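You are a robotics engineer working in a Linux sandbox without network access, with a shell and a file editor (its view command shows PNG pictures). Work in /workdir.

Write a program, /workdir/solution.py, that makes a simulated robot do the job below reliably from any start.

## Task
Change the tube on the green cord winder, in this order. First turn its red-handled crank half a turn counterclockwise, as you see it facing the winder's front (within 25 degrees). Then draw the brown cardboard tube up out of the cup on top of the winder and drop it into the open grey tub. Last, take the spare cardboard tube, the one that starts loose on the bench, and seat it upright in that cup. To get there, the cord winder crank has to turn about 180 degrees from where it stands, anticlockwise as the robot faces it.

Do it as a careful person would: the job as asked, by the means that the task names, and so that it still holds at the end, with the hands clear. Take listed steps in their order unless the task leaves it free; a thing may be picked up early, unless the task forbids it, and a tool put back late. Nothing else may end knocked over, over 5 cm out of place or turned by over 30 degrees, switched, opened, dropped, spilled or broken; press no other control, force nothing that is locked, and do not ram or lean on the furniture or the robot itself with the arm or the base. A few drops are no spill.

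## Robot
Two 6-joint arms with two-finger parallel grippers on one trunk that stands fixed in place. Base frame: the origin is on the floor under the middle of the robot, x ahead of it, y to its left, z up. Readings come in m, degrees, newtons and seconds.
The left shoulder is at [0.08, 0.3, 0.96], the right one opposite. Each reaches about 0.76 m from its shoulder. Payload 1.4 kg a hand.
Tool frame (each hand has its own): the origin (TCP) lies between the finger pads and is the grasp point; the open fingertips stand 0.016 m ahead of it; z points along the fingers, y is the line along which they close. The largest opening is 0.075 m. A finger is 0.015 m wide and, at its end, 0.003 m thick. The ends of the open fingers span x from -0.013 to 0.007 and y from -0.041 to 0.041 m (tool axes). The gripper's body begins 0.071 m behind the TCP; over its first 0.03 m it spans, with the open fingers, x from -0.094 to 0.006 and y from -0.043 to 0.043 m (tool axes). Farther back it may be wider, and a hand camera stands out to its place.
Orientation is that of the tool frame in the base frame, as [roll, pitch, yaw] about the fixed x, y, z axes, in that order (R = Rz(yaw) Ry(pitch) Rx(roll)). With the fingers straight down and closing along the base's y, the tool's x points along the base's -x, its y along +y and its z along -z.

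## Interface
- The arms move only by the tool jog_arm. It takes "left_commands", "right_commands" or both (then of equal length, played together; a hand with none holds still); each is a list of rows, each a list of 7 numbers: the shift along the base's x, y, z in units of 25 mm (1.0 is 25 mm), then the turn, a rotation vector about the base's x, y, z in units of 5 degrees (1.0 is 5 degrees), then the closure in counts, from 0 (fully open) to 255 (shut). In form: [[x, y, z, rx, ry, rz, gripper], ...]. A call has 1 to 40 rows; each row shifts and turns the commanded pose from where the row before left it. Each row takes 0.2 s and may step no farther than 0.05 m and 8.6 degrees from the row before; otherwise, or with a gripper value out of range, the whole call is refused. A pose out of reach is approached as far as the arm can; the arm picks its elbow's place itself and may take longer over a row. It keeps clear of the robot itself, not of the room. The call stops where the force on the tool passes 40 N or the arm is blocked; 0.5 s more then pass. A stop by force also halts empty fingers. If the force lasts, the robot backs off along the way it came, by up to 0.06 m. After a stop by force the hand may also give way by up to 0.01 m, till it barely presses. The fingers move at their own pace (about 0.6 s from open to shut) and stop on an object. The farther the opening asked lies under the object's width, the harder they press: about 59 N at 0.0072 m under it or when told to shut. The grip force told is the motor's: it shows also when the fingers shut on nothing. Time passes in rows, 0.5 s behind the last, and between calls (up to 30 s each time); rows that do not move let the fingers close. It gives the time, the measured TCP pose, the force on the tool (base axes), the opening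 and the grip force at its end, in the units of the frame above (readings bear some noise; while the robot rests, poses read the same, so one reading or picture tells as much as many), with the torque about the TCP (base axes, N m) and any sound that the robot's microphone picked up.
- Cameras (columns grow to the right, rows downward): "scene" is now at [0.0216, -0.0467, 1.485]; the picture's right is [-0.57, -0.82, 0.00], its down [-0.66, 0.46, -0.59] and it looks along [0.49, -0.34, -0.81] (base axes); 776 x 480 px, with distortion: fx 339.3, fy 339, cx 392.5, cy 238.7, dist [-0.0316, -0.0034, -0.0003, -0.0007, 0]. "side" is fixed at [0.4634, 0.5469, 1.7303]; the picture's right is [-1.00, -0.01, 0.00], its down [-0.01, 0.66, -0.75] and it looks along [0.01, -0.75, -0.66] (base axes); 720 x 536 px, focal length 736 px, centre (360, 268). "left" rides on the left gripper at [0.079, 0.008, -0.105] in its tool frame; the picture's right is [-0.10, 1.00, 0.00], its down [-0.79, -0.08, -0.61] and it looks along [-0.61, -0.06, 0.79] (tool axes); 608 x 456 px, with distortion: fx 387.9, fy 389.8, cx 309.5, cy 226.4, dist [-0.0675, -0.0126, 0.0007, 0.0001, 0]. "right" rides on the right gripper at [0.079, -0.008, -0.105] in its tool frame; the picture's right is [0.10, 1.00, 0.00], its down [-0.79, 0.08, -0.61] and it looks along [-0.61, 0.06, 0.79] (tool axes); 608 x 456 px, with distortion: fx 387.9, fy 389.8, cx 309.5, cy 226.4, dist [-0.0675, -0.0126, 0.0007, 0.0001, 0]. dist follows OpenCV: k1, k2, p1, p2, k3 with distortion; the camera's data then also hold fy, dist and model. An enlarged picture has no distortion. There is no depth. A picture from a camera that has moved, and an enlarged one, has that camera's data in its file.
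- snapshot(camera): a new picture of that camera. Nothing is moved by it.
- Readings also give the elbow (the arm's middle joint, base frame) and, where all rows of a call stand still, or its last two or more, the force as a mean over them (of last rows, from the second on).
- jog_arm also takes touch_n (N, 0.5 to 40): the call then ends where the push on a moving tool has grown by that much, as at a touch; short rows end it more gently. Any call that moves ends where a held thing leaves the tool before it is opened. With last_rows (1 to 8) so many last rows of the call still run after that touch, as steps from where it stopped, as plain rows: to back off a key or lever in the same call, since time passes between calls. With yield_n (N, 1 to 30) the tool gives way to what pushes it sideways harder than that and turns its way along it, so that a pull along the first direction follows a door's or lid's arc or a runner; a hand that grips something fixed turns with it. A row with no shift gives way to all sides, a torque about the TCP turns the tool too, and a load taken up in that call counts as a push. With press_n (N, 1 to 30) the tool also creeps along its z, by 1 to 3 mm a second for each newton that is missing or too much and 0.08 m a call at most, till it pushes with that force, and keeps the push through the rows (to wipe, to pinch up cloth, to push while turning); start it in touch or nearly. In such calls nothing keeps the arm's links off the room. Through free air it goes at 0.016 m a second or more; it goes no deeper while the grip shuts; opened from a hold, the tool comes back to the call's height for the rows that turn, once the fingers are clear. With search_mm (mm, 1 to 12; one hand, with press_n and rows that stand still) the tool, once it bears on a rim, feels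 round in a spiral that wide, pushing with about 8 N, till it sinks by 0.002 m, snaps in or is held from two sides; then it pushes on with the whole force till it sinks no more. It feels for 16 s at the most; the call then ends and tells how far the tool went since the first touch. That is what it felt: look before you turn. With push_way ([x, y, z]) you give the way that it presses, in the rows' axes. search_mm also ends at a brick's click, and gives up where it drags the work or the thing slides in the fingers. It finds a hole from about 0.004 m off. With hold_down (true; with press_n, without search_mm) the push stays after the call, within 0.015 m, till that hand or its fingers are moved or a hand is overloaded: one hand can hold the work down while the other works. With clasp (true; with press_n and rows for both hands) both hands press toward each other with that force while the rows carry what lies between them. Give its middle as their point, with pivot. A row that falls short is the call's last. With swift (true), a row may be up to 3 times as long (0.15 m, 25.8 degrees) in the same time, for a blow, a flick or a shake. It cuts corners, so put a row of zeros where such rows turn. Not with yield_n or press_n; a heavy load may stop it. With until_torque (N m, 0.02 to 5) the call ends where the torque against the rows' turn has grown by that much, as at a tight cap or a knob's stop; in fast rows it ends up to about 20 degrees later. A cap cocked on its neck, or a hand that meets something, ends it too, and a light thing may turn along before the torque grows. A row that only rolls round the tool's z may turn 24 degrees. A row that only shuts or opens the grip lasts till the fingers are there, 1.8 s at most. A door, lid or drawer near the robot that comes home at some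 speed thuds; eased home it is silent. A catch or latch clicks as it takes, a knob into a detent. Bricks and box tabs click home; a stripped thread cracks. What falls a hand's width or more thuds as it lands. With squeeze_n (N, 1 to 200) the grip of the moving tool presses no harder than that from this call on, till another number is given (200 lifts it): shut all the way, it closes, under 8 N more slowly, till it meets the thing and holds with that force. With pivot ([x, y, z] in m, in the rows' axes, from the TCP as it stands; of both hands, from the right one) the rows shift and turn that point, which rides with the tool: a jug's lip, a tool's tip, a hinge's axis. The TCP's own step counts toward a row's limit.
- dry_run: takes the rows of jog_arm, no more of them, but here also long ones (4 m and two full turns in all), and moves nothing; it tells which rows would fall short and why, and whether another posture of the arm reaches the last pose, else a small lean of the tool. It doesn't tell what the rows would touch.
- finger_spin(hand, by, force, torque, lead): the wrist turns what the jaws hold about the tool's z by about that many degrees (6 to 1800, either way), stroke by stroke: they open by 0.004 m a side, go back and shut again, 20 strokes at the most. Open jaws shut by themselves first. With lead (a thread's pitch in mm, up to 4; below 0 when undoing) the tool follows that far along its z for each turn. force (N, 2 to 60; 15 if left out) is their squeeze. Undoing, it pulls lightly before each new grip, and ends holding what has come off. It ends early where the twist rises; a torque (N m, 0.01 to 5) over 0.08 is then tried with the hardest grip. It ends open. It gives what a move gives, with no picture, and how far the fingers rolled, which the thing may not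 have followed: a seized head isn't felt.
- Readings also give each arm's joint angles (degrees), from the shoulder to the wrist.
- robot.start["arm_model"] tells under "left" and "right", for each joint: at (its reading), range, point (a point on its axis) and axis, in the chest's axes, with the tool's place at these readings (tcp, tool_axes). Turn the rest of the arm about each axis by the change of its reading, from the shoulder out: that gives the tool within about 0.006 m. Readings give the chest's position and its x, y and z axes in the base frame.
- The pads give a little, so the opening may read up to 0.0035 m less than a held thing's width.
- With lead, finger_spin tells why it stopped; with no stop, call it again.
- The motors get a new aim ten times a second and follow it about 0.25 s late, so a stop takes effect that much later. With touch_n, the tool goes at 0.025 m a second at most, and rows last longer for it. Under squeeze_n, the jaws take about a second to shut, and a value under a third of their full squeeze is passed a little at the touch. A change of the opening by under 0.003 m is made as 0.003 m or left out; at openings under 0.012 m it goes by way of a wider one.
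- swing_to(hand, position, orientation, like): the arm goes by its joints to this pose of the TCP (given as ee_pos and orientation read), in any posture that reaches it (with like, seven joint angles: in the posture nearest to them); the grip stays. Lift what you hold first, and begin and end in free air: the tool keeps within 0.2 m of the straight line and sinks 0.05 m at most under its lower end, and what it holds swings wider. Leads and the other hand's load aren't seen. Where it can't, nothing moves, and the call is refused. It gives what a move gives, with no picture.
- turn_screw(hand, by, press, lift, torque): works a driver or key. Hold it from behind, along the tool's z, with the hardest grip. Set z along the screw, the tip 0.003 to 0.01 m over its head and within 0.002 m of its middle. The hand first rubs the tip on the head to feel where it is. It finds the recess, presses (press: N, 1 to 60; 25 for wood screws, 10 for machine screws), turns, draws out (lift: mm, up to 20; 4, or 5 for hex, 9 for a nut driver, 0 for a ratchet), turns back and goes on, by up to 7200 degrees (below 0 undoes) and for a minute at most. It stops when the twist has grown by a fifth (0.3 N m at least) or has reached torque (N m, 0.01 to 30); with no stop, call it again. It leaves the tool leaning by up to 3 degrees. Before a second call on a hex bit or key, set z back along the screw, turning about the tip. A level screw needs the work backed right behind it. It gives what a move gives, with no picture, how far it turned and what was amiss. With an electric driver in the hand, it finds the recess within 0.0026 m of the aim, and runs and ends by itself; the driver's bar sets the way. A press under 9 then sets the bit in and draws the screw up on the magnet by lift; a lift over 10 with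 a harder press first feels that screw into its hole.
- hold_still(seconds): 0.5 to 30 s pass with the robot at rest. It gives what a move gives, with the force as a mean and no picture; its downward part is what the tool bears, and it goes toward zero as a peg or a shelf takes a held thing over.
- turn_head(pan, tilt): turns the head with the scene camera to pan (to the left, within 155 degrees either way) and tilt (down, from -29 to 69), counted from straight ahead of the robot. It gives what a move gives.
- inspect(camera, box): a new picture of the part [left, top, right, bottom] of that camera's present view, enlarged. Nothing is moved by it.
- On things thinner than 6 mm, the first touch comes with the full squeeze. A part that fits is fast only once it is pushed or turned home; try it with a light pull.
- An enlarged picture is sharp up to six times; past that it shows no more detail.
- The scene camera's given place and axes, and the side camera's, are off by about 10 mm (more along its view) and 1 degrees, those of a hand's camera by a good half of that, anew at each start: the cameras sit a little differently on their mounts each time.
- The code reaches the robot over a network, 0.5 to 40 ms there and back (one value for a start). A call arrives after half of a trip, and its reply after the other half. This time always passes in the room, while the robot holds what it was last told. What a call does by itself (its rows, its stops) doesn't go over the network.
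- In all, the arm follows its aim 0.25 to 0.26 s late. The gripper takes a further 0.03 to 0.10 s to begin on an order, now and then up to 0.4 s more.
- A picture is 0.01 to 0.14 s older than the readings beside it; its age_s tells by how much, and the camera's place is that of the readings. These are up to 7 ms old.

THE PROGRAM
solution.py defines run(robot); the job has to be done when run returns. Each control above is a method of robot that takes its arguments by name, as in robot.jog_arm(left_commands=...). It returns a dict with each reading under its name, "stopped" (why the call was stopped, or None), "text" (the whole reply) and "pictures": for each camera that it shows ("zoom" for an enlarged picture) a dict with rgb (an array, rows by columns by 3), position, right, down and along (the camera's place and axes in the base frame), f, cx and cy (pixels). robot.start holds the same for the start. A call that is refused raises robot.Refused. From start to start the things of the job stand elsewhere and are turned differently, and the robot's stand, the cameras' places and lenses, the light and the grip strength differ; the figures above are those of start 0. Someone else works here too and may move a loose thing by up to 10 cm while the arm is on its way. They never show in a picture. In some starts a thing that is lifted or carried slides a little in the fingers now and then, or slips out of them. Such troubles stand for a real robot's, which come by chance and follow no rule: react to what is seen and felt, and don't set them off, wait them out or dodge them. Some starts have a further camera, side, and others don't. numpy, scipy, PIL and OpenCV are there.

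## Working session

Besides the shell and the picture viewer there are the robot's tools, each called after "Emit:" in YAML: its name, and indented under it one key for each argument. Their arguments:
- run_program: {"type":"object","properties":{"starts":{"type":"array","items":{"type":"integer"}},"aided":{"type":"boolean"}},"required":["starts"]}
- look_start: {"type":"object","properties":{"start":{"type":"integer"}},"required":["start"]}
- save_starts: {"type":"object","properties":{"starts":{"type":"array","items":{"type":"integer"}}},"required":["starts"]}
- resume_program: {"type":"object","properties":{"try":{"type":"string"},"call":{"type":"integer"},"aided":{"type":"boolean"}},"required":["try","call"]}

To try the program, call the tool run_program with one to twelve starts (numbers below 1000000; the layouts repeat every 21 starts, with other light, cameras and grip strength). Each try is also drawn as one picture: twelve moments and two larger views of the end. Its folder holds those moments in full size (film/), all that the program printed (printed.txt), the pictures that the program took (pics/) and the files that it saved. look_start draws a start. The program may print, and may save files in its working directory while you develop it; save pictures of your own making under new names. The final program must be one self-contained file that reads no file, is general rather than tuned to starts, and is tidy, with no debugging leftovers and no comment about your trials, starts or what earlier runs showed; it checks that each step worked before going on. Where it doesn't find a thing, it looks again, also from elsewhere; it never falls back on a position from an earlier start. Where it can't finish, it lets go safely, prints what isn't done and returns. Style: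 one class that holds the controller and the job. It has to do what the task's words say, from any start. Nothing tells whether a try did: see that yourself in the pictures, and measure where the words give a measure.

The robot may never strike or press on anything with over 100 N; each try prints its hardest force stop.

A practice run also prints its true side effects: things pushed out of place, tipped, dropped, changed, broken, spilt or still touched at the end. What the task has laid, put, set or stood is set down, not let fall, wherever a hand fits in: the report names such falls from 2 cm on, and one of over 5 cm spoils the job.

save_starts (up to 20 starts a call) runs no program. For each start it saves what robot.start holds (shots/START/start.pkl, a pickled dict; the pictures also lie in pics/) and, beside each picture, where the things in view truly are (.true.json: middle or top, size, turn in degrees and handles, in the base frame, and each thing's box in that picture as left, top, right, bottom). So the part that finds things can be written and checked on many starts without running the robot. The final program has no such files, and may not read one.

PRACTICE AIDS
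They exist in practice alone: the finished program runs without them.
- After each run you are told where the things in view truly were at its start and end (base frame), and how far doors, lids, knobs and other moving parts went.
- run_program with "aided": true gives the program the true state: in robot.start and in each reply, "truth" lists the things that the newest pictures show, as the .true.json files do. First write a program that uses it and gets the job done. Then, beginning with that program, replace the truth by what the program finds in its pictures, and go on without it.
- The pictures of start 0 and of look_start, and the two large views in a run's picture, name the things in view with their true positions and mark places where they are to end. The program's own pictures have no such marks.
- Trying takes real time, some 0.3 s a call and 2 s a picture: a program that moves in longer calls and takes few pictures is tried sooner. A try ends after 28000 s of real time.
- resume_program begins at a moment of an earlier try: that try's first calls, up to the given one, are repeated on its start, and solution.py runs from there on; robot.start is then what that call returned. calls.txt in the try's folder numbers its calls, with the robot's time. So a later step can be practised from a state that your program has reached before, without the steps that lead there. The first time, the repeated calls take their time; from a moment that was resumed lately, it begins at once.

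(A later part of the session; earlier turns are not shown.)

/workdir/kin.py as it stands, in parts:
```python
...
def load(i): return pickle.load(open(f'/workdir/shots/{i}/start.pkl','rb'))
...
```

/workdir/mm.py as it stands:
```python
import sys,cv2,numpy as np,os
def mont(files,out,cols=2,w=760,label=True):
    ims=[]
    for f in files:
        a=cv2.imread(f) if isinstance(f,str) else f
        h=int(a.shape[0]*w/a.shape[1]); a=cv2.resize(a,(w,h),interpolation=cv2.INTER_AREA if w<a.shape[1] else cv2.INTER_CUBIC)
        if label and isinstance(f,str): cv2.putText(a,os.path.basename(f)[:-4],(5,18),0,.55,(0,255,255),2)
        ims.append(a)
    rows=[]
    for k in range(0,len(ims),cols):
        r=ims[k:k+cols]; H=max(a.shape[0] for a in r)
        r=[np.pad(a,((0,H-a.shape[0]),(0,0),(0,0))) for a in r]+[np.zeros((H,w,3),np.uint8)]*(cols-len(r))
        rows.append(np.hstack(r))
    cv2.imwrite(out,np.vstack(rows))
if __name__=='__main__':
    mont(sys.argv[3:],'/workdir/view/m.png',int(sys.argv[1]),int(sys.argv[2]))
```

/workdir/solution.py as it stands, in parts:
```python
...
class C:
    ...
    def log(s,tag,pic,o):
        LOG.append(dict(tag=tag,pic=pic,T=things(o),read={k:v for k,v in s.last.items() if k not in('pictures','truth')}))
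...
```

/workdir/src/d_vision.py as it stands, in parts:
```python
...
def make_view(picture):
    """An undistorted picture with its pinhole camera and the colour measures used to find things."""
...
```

```bash
cd /workdir; cat src/d_vision.py dev.py; cat kin.py
```

```text
# ------------------------------------------------------------------------------------------ vision

def make_view(picture):
    """An undistorted picture with its pinhole camera and the colour measures used to find things."""
    lens = np.array([[picture["f"], 0, picture["cx"]],
                     [0, picture.get("fy", picture["f"]), picture["cy"]], [0, 0, 1]])
    rgb = np.asarray(picture["rgb"], np.float32)
    if "dist" in picture:
        rgb = cv2.undistort(rgb, lens, np.asarray(picture["dist"], float))
    axes = Rotation.from_matrix(np.column_stack([picture[k] for k in ("right", "down", "along")]))
    logs = np.log(cv2.GaussianBlur(rgb, (0, 0), 0.8) + 10)
    warm, yellow = logs[..., 0] - logs[..., 1], logs[..., 1] - logs[..., 2]
    return {"origin": np.array(picture["position"], float), "axes": axes.as_matrix(), "lens": lens,
            "rgb": rgb, "hidden": np.zeros(warm.shape, np.uint8), "warm": warm, "yellow": yellow,
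            "red": np.clip(warm, 0.35, 1.0), "green": np.clip(-warm, 0.0, 0.5),
            "dark": -0.3 * logs.mean(axis=2)}


def project(view, points):
    seen = (np.atleast_2d(points) - view["origin"]) @ view["axes"] @ view["lens"].T
    return seen[:, :2] / np.maximum(seen[:, 2:], 0.005)


def sight_line(view, pixel):
    return unit(view["axes"] @ np.linalg.solve(view["lens"], [pixel[0], pixel[1], 1.0]))


def at_height(view, pixel, z):
    """The point at a given height that a pixel shows."""
    line = sight_line(view, pixel)
    return view["origin"] + line * (z - view["origin"][2]) / line[2]


def pixels_per_metre(view, point):
    return view["lens"][0, 0] / max((point - view["origin"]) @ view["axes"][:, 2], 0.02)


def silhouette(view, *solids):
    """Mask of the pixels that convex solids cover."""
    mask = np.zeros(view["hidden"].shape, np.uint8)
    for solid in solids:
        hull = cv2.convexHull(np.clip(project(view, solid), -5000, 5000).astype(np.float32))
        cv2.fillConvexPoly(mask, np.round(hull * 8).astype(np.int32), 1, shift=3)
    return mask


def grown(mask, pixels):
    size = 2 * int(round(pixels)) + 1
    return cv2.dilate(mask, cv2.getStructuringElement(cv2.MORPH_ELLIPSE, (size, size)))


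def trace_edges(view, solid, colour, reach, hidden):
    """Follow a convex solid's outline and find, across it, where its colour measure falls off.

    Gives the outline samples (as weights of the vertices), their normals, the edge points, and the
    number of samples that were in plain view.
    """
    pixels = project(view, solid)
    first = cv2.convexHull(pixels.astype(np.float32), returnPoints=False)[:, 0]
    second = np.roll(first, -1)
    sides = pixels[second] - pixels[first]
    lengths = np.linalg.norm(sides, axis=1) + 1e-9
    ends = np.cumsum(lengths)
    along = (np.arange(150) + 0.5) / 150 * ends[-1]
    side = np.searchsorted(ends, along)
    share = 1 - (ends[side] - along) / lengths[side]
    weights = np.zeros((len(along), len(solid)))
    weights[np.arange(len(along)), first[side]] = 1 - share
    weights[np.arange(len(along)), second[side]] += share
    points = weights @ pixels
    normals = sides[side][:, ::-1] * [1, -1] / lengths[side, None]
    normals *= np.sign(np.sum(normals * (points - points.mean(axis=0))))

    offsets = np.arange(-reach - 4, reach + 5)
    grid = (points[:, None] + offsets[:, None] * normals[:, None]).astype(np.float32)
    covered = cv2.remap(hidden, grid, None, cv2.INTER_NEAREST, borderValue=1)
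    in_view = covered[:, reach + 1:reach + 8].max(axis=1) == 0
    measure = cv2.remap(view[colour], grid, None, cv2.INTER_LINEAR, borderMode=cv2.BORDER_REPLICATE)
    rgb = cv2.remap(view["rgb"], grid, None, cv2.INTER_LINEAR, borderMode=cv2.BORDER_REPLICATE)
    fall = (measure[:, 1:-7] + measure[:, 2:-6] + measure[:, 3:-5]
            - measure[:, 5:-3] - measure[:, 6:-2] - measure[:, 7:-1]) / 3
    fall[covered[:, 4:-4] > 0] = 0
    nearness = np.exp(-0.5 * (offsets[4:-4] / reach) ** 2)
    best = np.argmax(np.sqrt(np.maximum(fall, 0)) * nearness, axis=1)
    rows = np.arange(len(best))
    found = in_view & (fall[rows, best] > 0.035)

    # The edge lies where the colours of its two sides are mixed half and half.
    window = rgb[rows[:, None], best[:, None] + np.arange(9)]
    contrast = window[:, :2].mean(axis=1) - window[:, -2:].mean(axis=1)
    slope = np.maximum(np.einsum("nkc,nc->nk", window[:, :-1] - window[:, 1:], contrast), 0) ** 2 + 1e-9
    shift = offsets[best + 4] + slope @ np.arange(-3.5, 4) / slope.sum(axis=1)
    edges = points + shift[:, None] * normals
    return weights[found], normals[found], edges[found], int(in_view.sum())


def fit_outlines(model, guess, spread, reaches=(12, 8, 5, 3, 3)):
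    """Adjust a model's numbers until the outlines of its solids lie on the pictures' edges.

    model(numbers) lists (view, vertices, colour measure, vertices of the solids in front).  Gives
    the numbers, the share of the visible outline that found its edge, and the visible share.
    """
    guess, spread = np.array(guess, float), np.array(spread, float)
    numbers = guess.copy()
    for reach in reaches:
        traces = [trace_edges(view, solid, colour, reach, view["hidden"] | silhouette(view, *front))
                  for view, solid, colour, front in model(numbers)]

        def misses(trial, traces=traces):
            return np.concatenate([np.sum((weights @ project(part[0], part[1]) - edges) * normals, axis=1)
                                   for part, (weights, normals, edges, _) in zip(model(trial), traces)])

        miss = misses(numbers)
        slopes = np.column_stack([(misses(numbers + step) - miss) / 0.01 for step in np.diag(spread * 0.01)])
        known, change = (numbers - guess) / spread, np.zeros(len(guess))
        for scale in (reach, reach / 2, reach / 4, reach / 4):
            trust = 0.3 / (1 + ((miss + slopes @ change) / scale) ** 2) ** 2
            change = -np.linalg.solve(slopes.T * trust @ slopes + np.eye(len(guess)),
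                                      slopes.T * trust @ miss + known)
        numbers += change * spread
    visible = sum(trace[3] for trace in traces)
    return numbers, np.sum(np.abs(misses(numbers)) < 1.5) / max(visible, 1), visible / (150 * len(traces))


import pickle, json, glob, os, sys
for _f in ['a_head','b_const','c_geom','d_vision']:
    exec(open(f'/workdir/src/{_f}.py').read())
from mm import mont
def filepic(f):
    d=json.load(open(f+'.json')); d['rgb']=cv2.imread(f+'.png')[...,::-1].copy(); return d
def draw(view,solids,img=None,col=(0,0,255),k=1):
    if img is None: img=cv2.resize(np.clip(view['rgb'],0,255).astype(np.uint8)[...,::-1],None,fx=k,fy=k,interpolation=cv2.INTER_CUBIC)
    for s in solids:
        h=cv2.convexHull(((project(view,s)+.5)*k-.5).astype(np.float32))
        cv2.polylines(img,[np.round(h*16).astype(np.int32)],True,col,1,cv2.LINE_AA,4)
    return img
import numpy as np, pickle, json, glob
from scipy.spatial.transform import Rotation as Rot
def load(i): return pickle.load(open(f'/workdir/shots/{i}/start.pkl','rb'))
def truth(i):
    T={}
    for f in sorted(glob.glob(f'/workdir/shots/{i}/pics/*.true.json')):
        for t in json.load(open(f))['things']:
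            n=t['name']
            if n=='cardboard core': n='old' if t['centre'][2]>1 else 'spare'
            T[n]=t
    return T
def toolR(heading,dip,roll=0):
    h,d=np.radians([heading,dip])
    z=np.array([np.cos(h)*np.cos(d),np.sin(h)*np.cos(d),-np.sin(d)])
    y=np.array([-np.sin(h),np.cos(h),0])
    return np.column_stack([np.cross(y,z),y,z])@Rot.from_euler('z',roll,degrees=True).as_matrix()
L1,L2,L3=0.264,0.2523,0.074
def ik(p,R,side=-1):
    W=p+R@np.array([-0.044,0,-0.1663])
    b=np.array([0.06,0.3*side,0.96])
    d=W-b; q1=np.arctan2(d[1],d[0])
    er=np.array([np.cos(q1),np.sin(q1),0]); n=np.array([-er[1],er[0],0])
    z=R[:,2]; yaw=np.arcsin(z@n); ps=np.arctan2(z@er,z[2])%(2*np.pi)
    r=d@er-0.02-L3*np.sin(ps); h=d[2]-L3*np.cos(ps)
    D=np.hypot(r,h)
    c=(D*D-L1*L1-L2*L2)/(2*L1*L2)
    e=np.arccos(np.clip(c,-1,1))
    q2=np.arctan2(r,h)-np.arctan2(L2*np.sin(e),L1+L2*np.cos(e))
    return D,np.degrees([q1,q2,e,ps-q2-e,yaw])
if __name__=='__main__':
    m=load(0)['arm_model']['right']; P=np.array(m['point']); print(np.linalg.norm(np.diff(P,axis=0),axis=1))
    print(ik(np.array(m['tcp'])+[0,0,.96],np.array(m['tool_axes']).T))
    for i in range(21):
        T=truth(i); c=np.array(T['cord winder cup seat']['top']); s=np.array(T['spare']['centre']); t=np.array(T['tag tub']['centre'])
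        def maxdip(p,lim=0.505):
            h=np.degrees(np.arctan2(p[1]+.3,p[0]-.06))
            ok=[d for d in range(-30,91) if ik(p,toolR(h,d))[0]<lim]
            return (ok[0],ok[-1]) if ok else None
        print(i,c[:2],'cup',maxdip(c+[0,0,.085]),'spare',(s-c)[:2].round(3),maxdip(s+[0,0,.02]),'tub',(t-c)[:2].round(3),np.hypot(t[0]-.06,t[1]+.3).round(3),maxdip(t+[0,0,.08]))
```

```bash
cd /workdir; cat explore_base.py; cat t4.py; cat lv.py mm.py
```

```text
import numpy as np, pickle
from scipy.spatial.transform import Rotation as Rot
def toolR(heading,dip,roll=0):
    h,d=np.radians([heading,dip])
    z=np.array([np.cos(h)*np.cos(d),np.sin(h)*np.cos(d),-np.sin(d)])
    y=np.array([-np.sin(h),np.cos(h),0])
    return np.column_stack([np.cross(y,z),y,z])@Rot.from_euler('z',roll,degrees=True).as_matrix()
LOG=[]
def things(o):
    T={}
    for t in o.get('truth',[]):
        n=t['name']
        if 'key' in n: continue
        if n=='cardboard core': n='tube%d'%sum(k.startswith('tube') for k in T)
        T[n]=t
    return T
class C:
    def __init__(s,robot):
        s.r=robot; s.last=robot.start
        s.cmd={h:s.pose(h) for h in('left','right')}; s.g={'left':0,'right':0}
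    def pose(s,h):
        return np.array(s.last[h+'_ee_pos']),Rot.from_euler('xyz',s.last[h+'_orientation'],degrees=True).as_matrix()
    def rep(s,h,what):
        p,R=s.cmd[h]; q,Q=s.pose(h); L=s.last
        print(h[0],what,p.round(3),'err',((q-p)*1000).round(1),Rot.from_matrix(Q@R.T).as_rotvec(degrees=True).round(1),L['stopped'],'F',L[h+'_contact_force'],'gap',L[h+'_finger_gap'],L[h+'_grasp_force'],'t',L['time'],[l for l in L['text'].split('\n') if not l.startswith(('left','right','chest','head','time'))])
    def path(s,h,poses,step=0.025,**k):
        rows=[]
        for p,R in poses:
            p0,R0=s.cmd[h]; p=np.array(p,float)
            rv=Rot.from_matrix(R@R0.T).as_rotvec(degrees=True)
            n=int(max(1,np.ceil(np.linalg.norm(p-p0)/step),np.ceil(np.linalg.norm(rv)/6)))
            rows+=[[float(v) for v in [*((p-p0)/n/0.025),*(rv/n/5),s.g[h]]]]*n
            s.cmd[h]=(p,R)
        s.last=s.r.jog_arm(**{h+'_commands':rows},**k)
        s.rep(h,'go')
    def go(s,h,p,R,**k): s.path(h,[(p,R)],**k)
    def grip(s,h,g,**k):
        s.g[h]=g; s.last=s.r.jog_arm(**{h+'_commands':[[0,0,0,0,0,0,g]]*3},**k); s.rep(h,'grip')
    def zoom(s,cam,pic,P,w,tag=''):
        d=np.array(P)-pic['position']; z=d@pic['along']
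        u=pic['cx']+pic['f']*(d@pic['right'])/z; v=pic['cy']+pic['f']*(d@pic['down'])/z
        r=w*pic['f']/z
        H,W=pic['rgb'].shape[:2]
        box=[int(max(0,u-r*W/H)),int(max(0,v-r)),int(min(W,u+r*W/H)),int(min(H,v+r))]
        try: o=s.r.inspect(camera=cam,box=box)
        except s.r.Refused as e: print(e); return
        s.log(tag,o['pictures']['zoom'],o); return o
    def log(s,tag,pic,o):
        LOG.append(dict(tag=tag,pic=pic,T=things(o),read={k:v for k,v in s.last.items() if k not in('pictures','truth')}))
    def snap(s,cam,tag=''):
        o=s.r.snapshot(camera=cam); s.log(tag,o['pictures'][cam],o)
        print('  snap',tag,{k:(t.get('now') if 'now' in t else (t.get('centre'),t.get('tilt'))) for k,t in things(o).items() if k.startswith(('tube','cord winder c')) and 'seat' not in k})
        return o['pictures'][cam]
    def settle(s,h,p,R,tol=0.001,n=6):
        out=[]
        for i in range(n):
            q,Q=s.pose(h); e=np.array(p)-q; out.append((e*1000).round(1).tolist())
            if np.linalg.norm(e)<tol: break
            rv=Rot.from_matrix(R@Q.T).as_rotvec(degrees=True)*0
            s.last=s.r.jog_arm(**{h+'_commands':[[float(v) for v in [*(e/0.025),*(rv/5),s.g[h]]]]})
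            s.cmd[h]=(s.cmd[h][0]+e,s.cmd[h][1])
        print('   settle',out)
def RX(a): return Rot.from_euler('x',-a,degrees=True).as_matrix()
def crank(c,cup,strokes=((0,90,-55),(90,180,-70)),dip=25):
    r='right'; piv=cup+[-.10,0,-.05]; R=toolR(0,dip)
    at=lambda a: piv+.062*np.array([0,np.sin(np.radians(a)),np.cos(np.radians(a))])
    for k,(a0,a1,rho) in enumerate(strokes):
        if k==0:
            c.go(r,at(a0)+[-.08,0,0],R); c.snap(r,'handle_far')
            c.go(r,at(a0)+[-.06,0,0],RX(rho)@R); c.snap(r,'handle_far_rolled')
        c.go(r,at(a0),RX(rho)@R,step=.012); c.settle(r,at(a0),RX(rho)@R,tol=.002); c.snap(r,'handle_at%d'%k)
        c.grip(r,255,squeeze_n=25)
        c.path(r,[(at(a),RX(rho+a-a0)@R) for a in np.arange(a0+5,a1+1,5)])
        c.snap(r,'stroke%d'%k)
        c.grip(r,70); c.snap(r,'open%d'%k)
    p,Q=c.cmd[r]
    c.go(r,p+[-.08,0,0],Q,step=.012); c.snap(r,'handle_back')
from dev import *
L={e['tag']:e for e in pickle.load(open('runs/004_start0/log.pkl','rb'))}
pics=[filepic('runs/003_start0/pics/'+n) for n in ('005_zoom','007_zoom','011_right')]+[L['winder_zoom']['pic'],L['survey_zoom']['pic'],L['winder60']['pic'],L['handle_far']['pic']]
V=[make_view(p) for p in pics]
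tops=[(370,123),(334,100),(288,291),None,None,None,None]
O=np.array([.59,-.25,.86])
names='px0 px1 py pz bx by bz br h0 h1 hr tr'.split()
d0=np.array([-.06,.21,.0875,.012,.05,.045,.15,.012,-.13,-.07,.011,.0149])
def parts(d):
    px0,px1,py,pz,bx,by,bz,br,h0,h1,hr,tr=d
    plate=prism((px1-px0)/2,py,.003,[(0,.001),(.002,0),(pz-.002,0),(pz,.002)])+[(px0+px1)/2,0,0]
    body=prism(bx,by,br,[(.02,0)]+[(bz-br+br*np.sin(a),br*(1-np.cos(a))) for a in np.radians([0,30,60,85])])
    handle=rod(hr,h1-h0)[:,[2,1,0]]+[(h0+h1)/2,0,.167]
    tube=rod(tr,.07)+[0,0,.191]; cup=prism(.0235,.0235,.012,[(.15,0),(.179,0)])
    cone=rod(.04,.125)+[.126,0,.075]; spare=rod(tr,.07)+[-.042,.166,.035]
    arm=block([-.072,-.012,.06],[-.06,.012,.18])
    return [p+O for p in (plate,body,handle,tube,cup,cone,spare,arm)]
def moved(v,x):
    w=dict(v); R=turn(x[3:6]); c=O+[0,0,.1]; w['origin']=c+R@(v['origin']-c)+x[:3]; w['axes']=R@v['axes']; return w
def items(w,d):
    plate,body,handle,tube,cup,cone,spare,arm=parts(d)
    return [(w,plate,'green',[body,handle,cone,cup,arm]),(w,body,'green',[plate,handle,cup,arm]),(w,handle,'red',[]),(w,tube,'warm',[cup,handle]),(w,spare,'warm',[])]
X=[]
for v in V:
    x=np.zeros(6)
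    # coarse start from the red blob
    m=(v['warm']>.75); ys,xs=np.nonzero(m); n,lab,st,ce=cv2.connectedComponentsWithStats(m.astype(np.uint8))
    H=O+[-.1,0,.167]; u=project(v,H)[0]; k=1+np.argmin(np.linalg.norm(ce[1:]-u,axis=1)+1000*(st[1:,4]<100))
    l=sight_line(v,ce[k]); x[:3]=H-(v['origin']+l*((H-v['origin'])@l))
    x,q,vis=fit_outlines(lambda x: items(moved(v,x),d0),x,[.02]*3+[3]*3,(20,12,8,5,3,3)); X.append(x); print(x.round(4),q,vis)
def model(z): return sum([items(moved(v,z[12+6*i:18+6*i]),z[:12]) for i,v in enumerate(V)],[])
z,q,vis=fit_outlines(model,np.r_[d0,np.ravel(X)],[.005]*12+([.02]*3+[3]*3)*len(V),(6,4,3,3))
print(dict(zip(names,z[:12].round(4).tolist())),q,vis); print(z[12:].reshape(-1,6).round(4))
ims=[draw(moved(v,z[12+6*i:18+6*i]),[parts(z[:12])[k] for k in (0,1,2,3,4,6)]) for i,v in enumerate(V)]
mont([ims[k] for k in (1,3,5,6)],'view/m.png',2,760)
import pickle,sys,cv2,numpy as np
from mm import mont
L=pickle.load(open(sys.argv[1]+'/log.pkl','rb'))
cols,w=int(sys.argv[2]),int(sys.argv[3])
ims=[]
for t in sys.argv[4:]:
    for e in L:
        if e['tag']==t:
            a=e['pic']['rgb'][...,::-1].copy()
            if a.shape[1]==608: a=a[::-1,::-1].copy()
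            cv2.putText(a,t,(5,25),0,.9,(0,255,255),2); ims.append(a)
mont(ims,'view/m.png',cols,w)
import sys,cv2,numpy as np,os
def mont(files,out,cols=2,w=760,label=True):
    ims=[]
    for f in files:
        a=cv2.imread(f) if isinstance(f,str) else f
        h=int(a.shape[0]*w/a.shape[1]); a=cv2.resize(a,(w,h),interpolation=cv2.INTER_AREA if w<a.shape[1] else cv2.INTER_CUBIC)
        if label and isinstance(f,str): cv2.putText(a,os.path.basename(f)[:-4],(5,18),0,.55,(0,255,255),2)
        ims.append(a)
    rows=[]
    for k in range(0,len(ims),cols):
        r=ims[k:k+cols]; H=max(a.shape[0] for a in r)
        r=[np.pad(a,((0,H-a.shape[0]),(0,0),(0,0))) for a in r]+[np.zeros((H,w,3),np.uint8)]*(cols-len(r))
        rows.append(np.hstack(r))
    cv2.imwrite(out,np.vstack(rows))
if __name__=='__main__':
    mont(sys.argv[3:],'/workdir/view/m.png',int(sys.argv[1]),int(sys.argv[2]))
```

```bash
cd /workdir; cat solution.py | tail -60; cat > lv2.py <<'E'
import pickle,sys,cv2,numpy as np,glob
from mm import mont
cols,w=int(sys.argv[1]),int(sys.argv[2]); tag=sys.argv[3]
ims=[]
for r in sys.argv[4:]:
    L=pickle.load(open(r+'/log.pkl','rb'))
    for e in L:
        if e['tag']==tag:
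            a=e['pic']['rgb'][...,::-1].copy()
            if a.shape[1]==608: a=a[::-1,::-1].copy()
            cv2.putText(a,r.split('/')[-1],(5,25),0,.9,(0,255,255),2); ims.append(a)
mont(ims,'view/m.png',cols,w)
E
python3 lv2.py 3 600 survey runs/006_*
```

```text
        H,W=pic['rgb'].shape[:2]
        box=[int(max(0,u-r*W/H)),int(max(0,v-r)),int(min(W,u+r*W/H)),int(min(H,v+r))]
        try: o=s.r.inspect(camera=cam,box=box)
        except s.r.Refused as e: print(e); return
        s.log(tag,o['pictures']['zoom'],o); return o
    def log(s,tag,pic,o):
        LOG.append(dict(tag=tag,pic=pic,T=things(o),read={k:v for k,v in s.last.items() if k not in('pictures','truth')}))
    def snap(s,cam,tag=''):
        o=s.r.snapshot(camera=cam); s.log(tag,o['pictures'][cam],o)
        print('  snap',tag,{k:(t.get('now') if 'now' in t else (t.get('centre'),t.get('tilt'))) for k,t in things(o).items() if k.startswith(('tube','cord winder c')) and 'seat' not in k})
        return o['pictures'][cam]
    def settle(s,h,p,R,tol=0.001,n=6):
        out=[]
        for i in range(n):
            q,Q=s.pose(h); e=np.array(p)-q; out.append((e*1000).round(1).tolist())
            if np.linalg.norm(e)<tol: break
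            rv=Rot.from_matrix(R@Q.T).as_rotvec(degrees=True)*0
            s.last=s.r.jog_arm(**{h+'_commands':[[float(v) for v in [*(e/0.025),*(rv/5),s.g[h]]]]})
            s.cmd[h]=(s.cmd[h][0]+e,s.cmd[h][1])
        print('   settle',out)
def RX(a): return Rot.from_euler('x',-a,degrees=True).as_matrix()
def crank(c,cup,strokes=((0,90,-55),(90,180,-70)),dip=25):
    r='right'; piv=cup+[-.10,0,-.05]; R=toolR(0,dip)
    at=lambda a: piv+.062*np.array([0,np.sin(np.radians(a)),np.cos(np.radians(a))])
    for k,(a0,a1,rho) in enumerate(strokes):
        if k==0:
            c.go(r,at(a0)+[-.08,0,0],R); c.snap(r,'handle_far')
            c.go(r,at(a0)+[-.06,0,0],RX(rho)@R); c.snap(r,'handle_far_rolled')
        c.go(r,at(a0),RX(rho)@R,step=.012); c.settle(r,at(a0),RX(rho)@R,tol=.002); c.snap(r,'handle_at%d'%k)
        c.grip(r,255,squeeze_n=25)
        c.path(r,[(at(a),RX(rho+a-a0)@R) for a in np.arange(a0+5,a1+1,5)])
        c.snap(r,'stroke%d'%k)
        c.grip(r,70); c.snap(r,'open%d'%k)
    p,Q=c.cmd[r]
    c.go(r,p+[-.08,0,0],Q,step=.012); c.snap(r,'handle_back')
def run(robot):
    import io, contextlib
    try:
        with contextlib.redirect_stdout(io.StringIO()): job(robot)
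    finally: pickle.dump(LOG,open('log.pkl','wb'))
def job(robot):
    c=C(robot); T=things(robot.start); r='right'
    cup=np.array(T['cord winder cup seat']['top'])
    spare=[np.array(t['centre']) for k,t in T.items() if k.startswith('tube') and t['centre'][2]<1][0]
    c.path('left',[([0.32,0.32,0.90],toolR(0,90)),([0.30,0.40,1.08],toolR(0,25))])
    c.path(r,[([0.32,-0.32,0.90],toolR(0,90)),([0.30,-0.42,1.08],toolR(0,25))])
    robot.turn_head(pan=-5,tilt=45)
    c.snap('left','cal_left'); c.snap(r,'cal_right')
    pic=c.snap('scene','survey')
    c.zoom('scene',pic,cup+[0.03,0.12,-.12],0.26,'survey_zoom')
    c.zoom('scene',pic,cup+[0.03,0,-.07],0.16,'winder_zoom')
    piv=cup+[-.10,0,-.05]
    c.go(r,piv+[-.09,0,.062],toolR(0,25)); c.snap(r,'handle_far')
    c.zoom('scene',pic,cup+[0.03,0.12,-.12],0.26,'survey_zoom2')
    hd=np.degrees(np.arctan2(cup[1]+.3,cup[0]-.06)); R=toolR(hd,24); f=np.array([np.cos(np.radians(hd)),np.sin(np.radians(hd)),0])
    c.path(r,[(piv+[-.09,0,.17],R),(cup-.055*f+[0,0,.095],R)]); c.snap(r,'old_far')
    R2=toolR(0,30); s=spare+[-.07,0,.04]
    if spare[1]-cup[1]>.095:
        c.path(r,[(piv+[-.09,0,.15],R),(s*[1,1,0]+[0,0,1.1],R2),(s+[0,0,.02],R2)]); c.snap(r,'spare_far')
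        c.zoom('scene',pic,cup+[0.03,0.12,-.12],0.26,'survey_zoom3')
```

View /workdir/view/m.png

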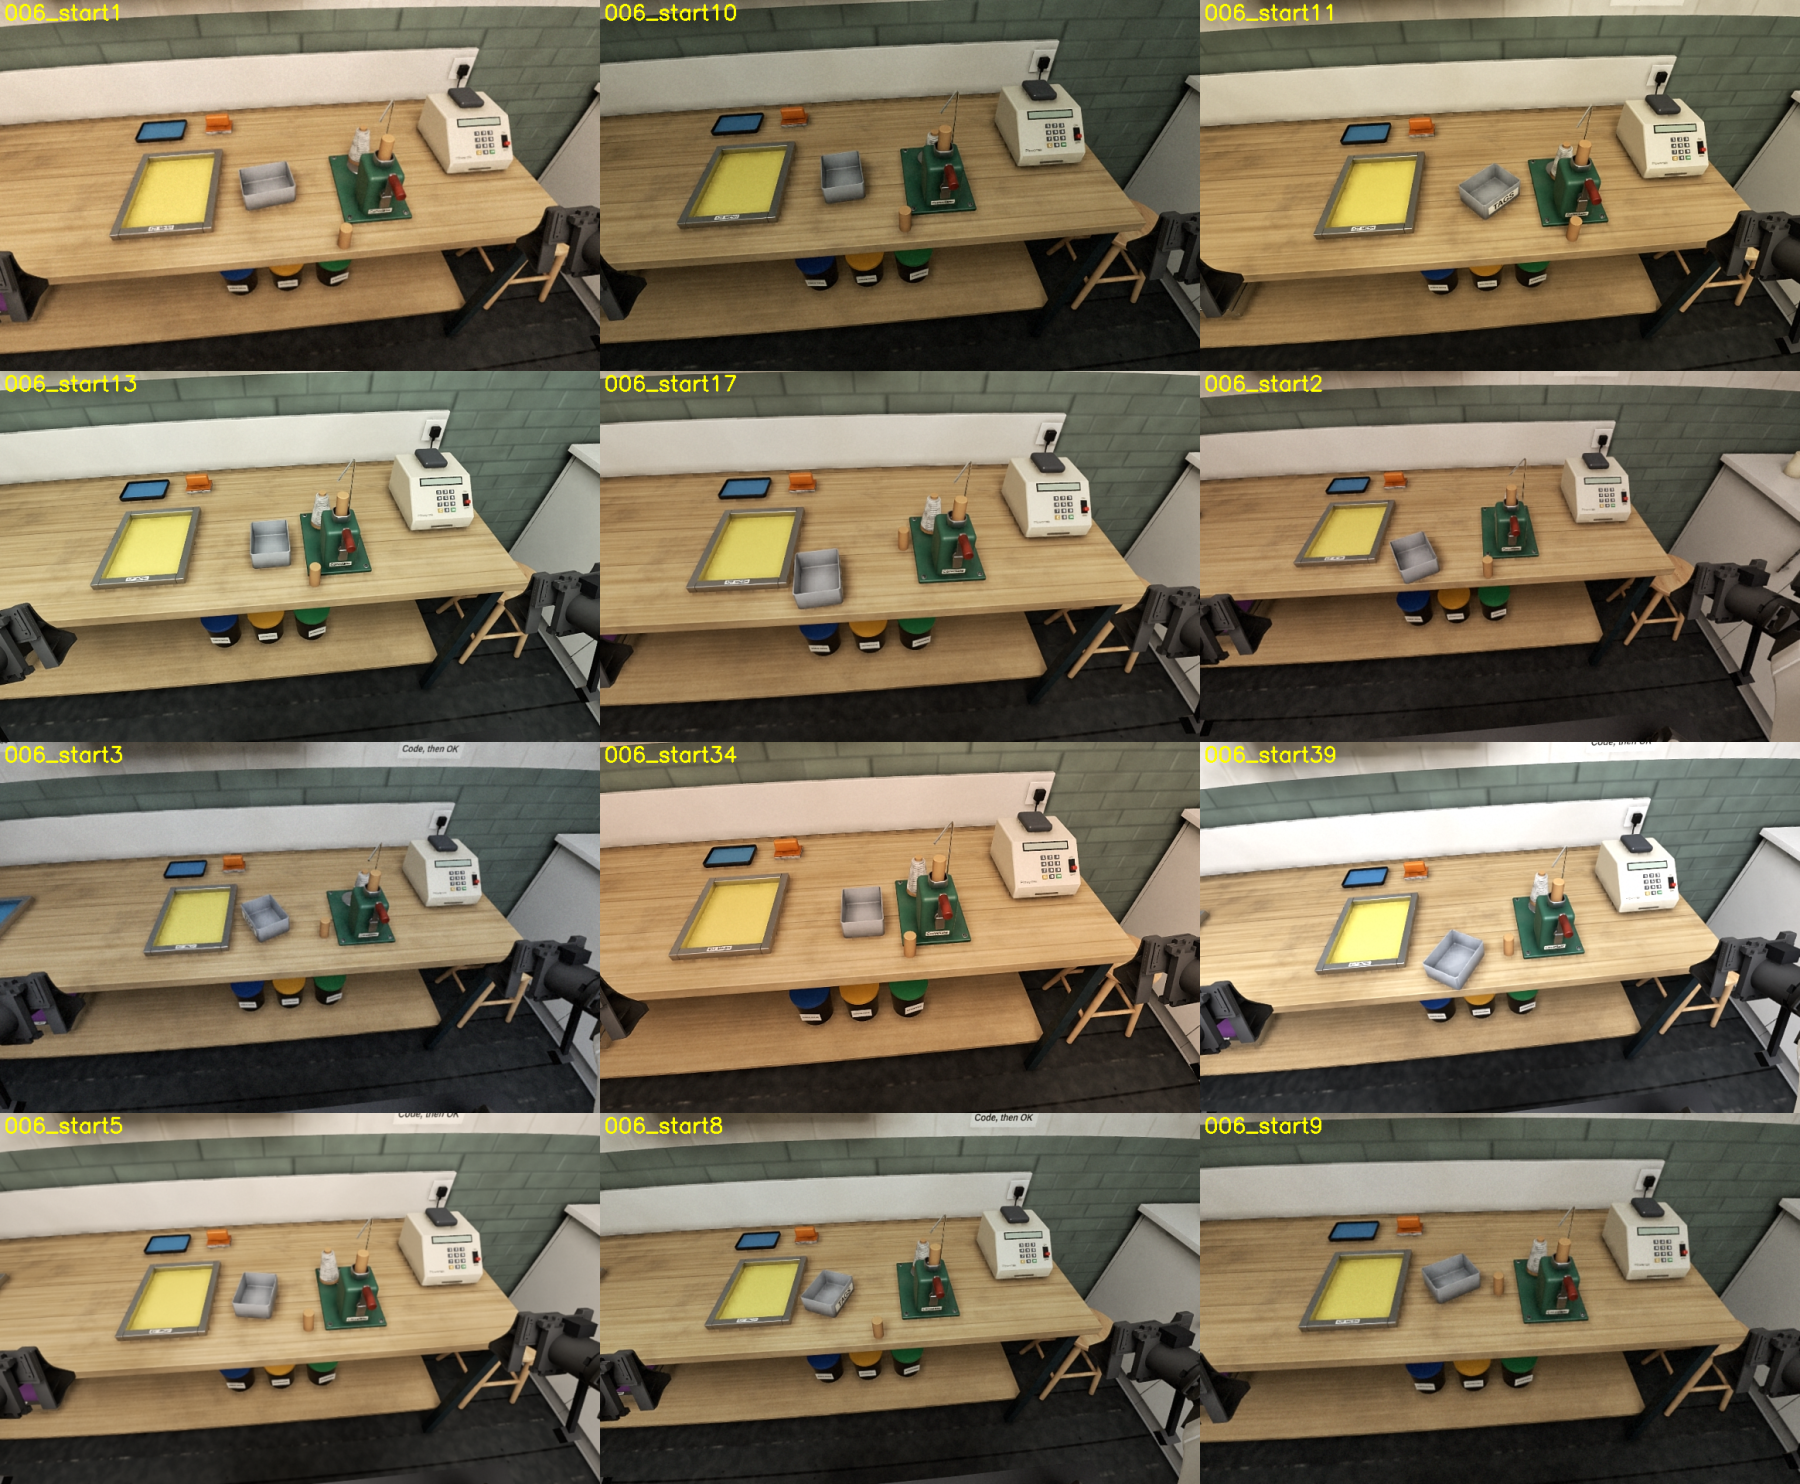

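```bash
cd /workdir; python3 - <<'E'
import pickle,cv2,numpy as np,glob
from mm import mont
ims=[]
for tag,runs in (('cal_right',[1,2,3,39]),('handle_far',[1,2,3,39]),('old_far',[1,2,3,39]),('spare_far',[3,5,8,39])):
  for r in runs:
    for e in pickle.load(open(f'runs/006_start{r}/log.pkl','rb')):
        if e['tag']==tag:
            a=e['pic']['rgb'][::-1,::-1,::-1].copy(); cv2.putText(a,f'{tag} {r}',(5,25),0,.9,(0,255,255),2); ims.append(a)
mont(ims,'view/m.png',4,420)
E
```

```text
(no output)
```

View /workdir/view/m.png

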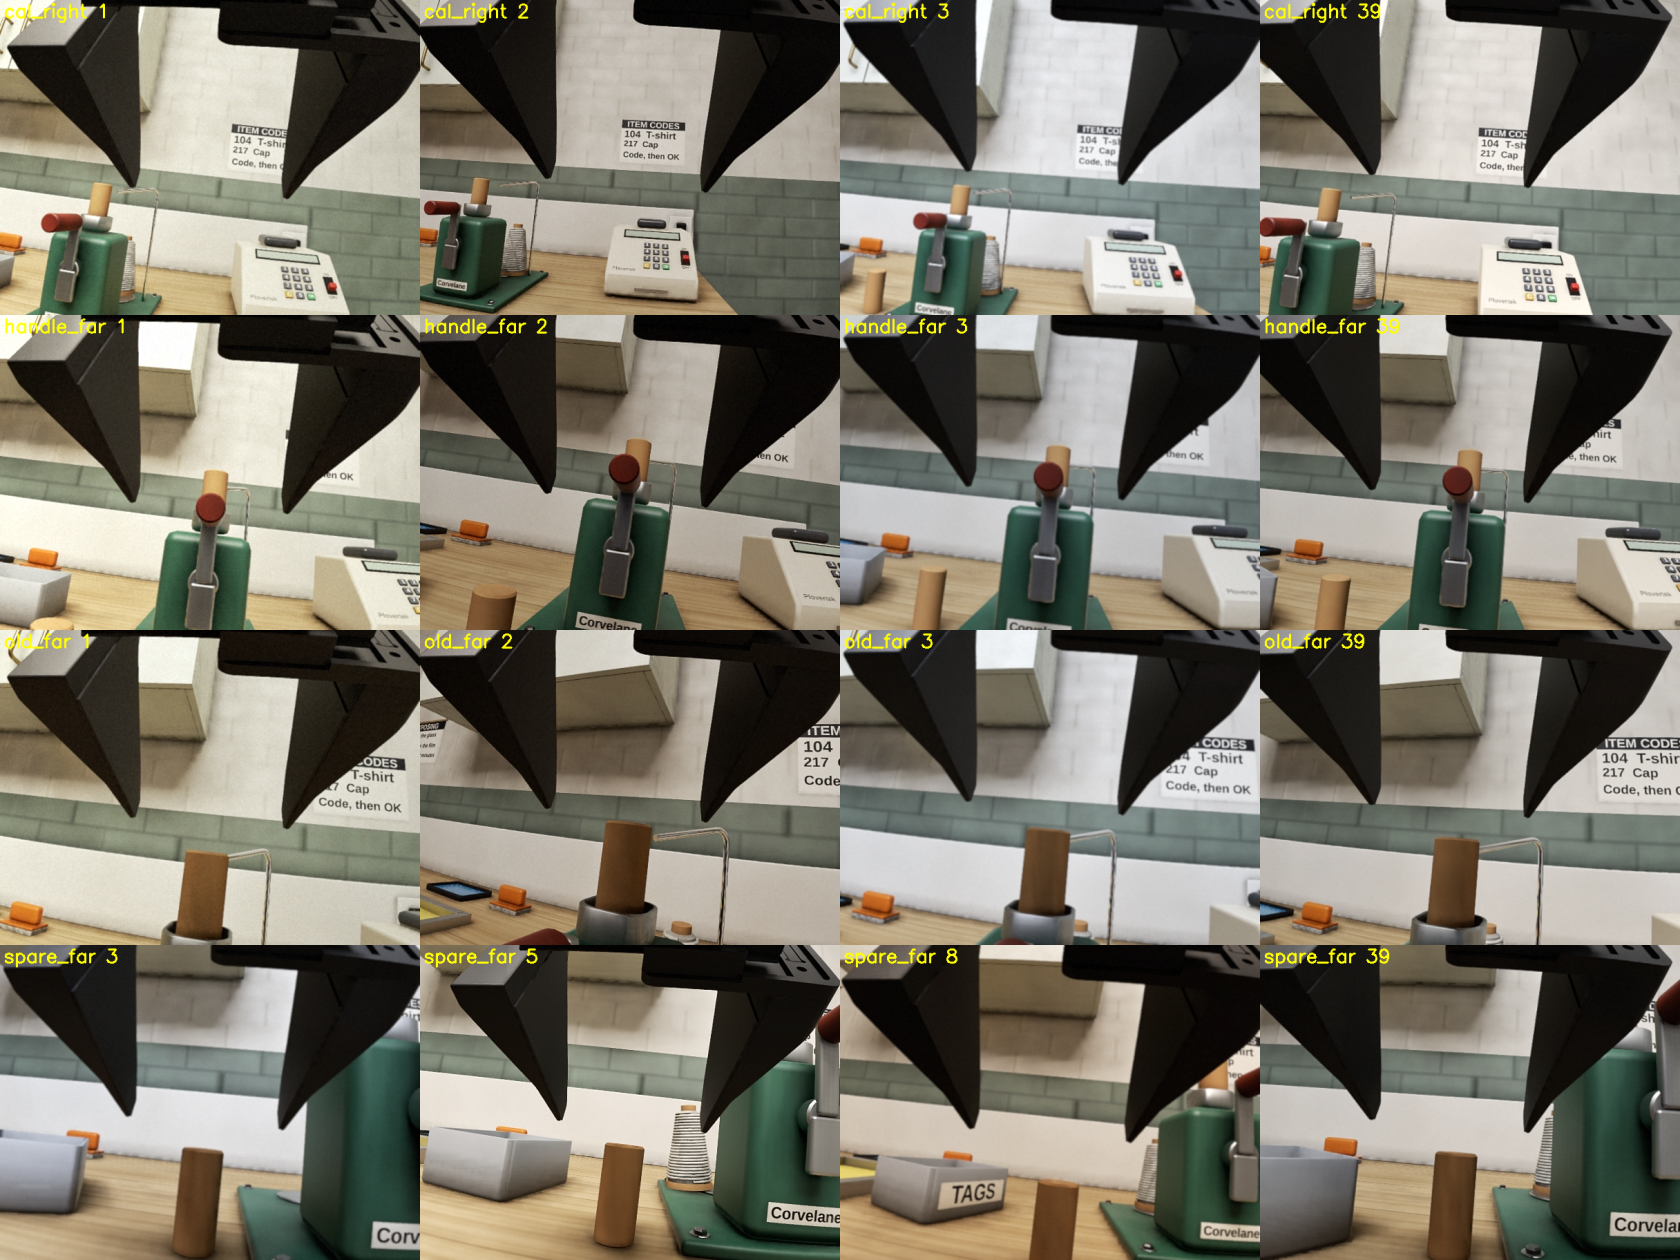

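```bash
cd /workdir; cat > t6.py <<'E'
from dev import *
ims=[]
for r in [1,2,3,10,34,39]:
    L={e['tag']:e for e in pickle.load(open(f'runs/006_start{r}/log.pkl','rb'))}
    v=make_view(L['survey_zoom']['pic'])
    logs=np.log(cv2.GaussianBlur(v['rgb'],(0,0),1.2)+10)
    warm=logs[...,0]-logs[...,1]; yel=logs[...,1]-logs[...,2]
    w0,y0,r0=np.median(warm[150:380]),np.median(yel[150:380]),np.median(logs[150:380,:,0])
    card=warm-w0+0.15*(logs[...,0]-r0)
    grey=(y0-yel)+(w0-warm)
    print(r,w0,y0,r0,list(L['survey_zoom']['T']))
    f=lambda m,a,b: cv2.applyColorMap(np.clip((m-a)/(b-a)*255,0,255).astype(np.uint8),cv2.COLORMAP_TURBO)
    ims+=[v['rgb'].astype(np.uint8)[...,::-1].copy(),f(card,-.05,.2),f(grey,-.1,.6)]
mont(ims,'view/m.png',3,520)
E
python3 t6.py
```

```text
1 0.17462564 0.35499573 5.3216157 ['cord winder crank', 'tube0', 'tag tub', 'tube1', 'cord winder cup seat', 'cord winder cup']
2 0.23567843 0.35896373 5.052615 ['cord winder crank', 'tube0', 'tag tub', 'tube1', 'cord winder cup seat']
3 0.11604071 0.2410891 5.131894 ['cord winder crank', 'tube0', 'tag tub', 'tube1', 'cord winder cup seat', 'cord winder cup']
10 0.16296387 0.37331057 4.956727 ['cord winder crank', 'tube0', 'tag tub', 'tube1', 'cord winder cup seat', 'cord winder cup']
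34 0.2309184 0.3829422 5.2782063 ['cord winder crank', 'tube0', 'tag tub', 'tube1', 'cord winder cup seat', 'cord winder cup']
39 0.13819146 0.25924325 5.3863297 ['cord winder crank', 'tube0', 'tag tub', 'tube1', 'cord winder cup seat', 'cord winder cup']
```

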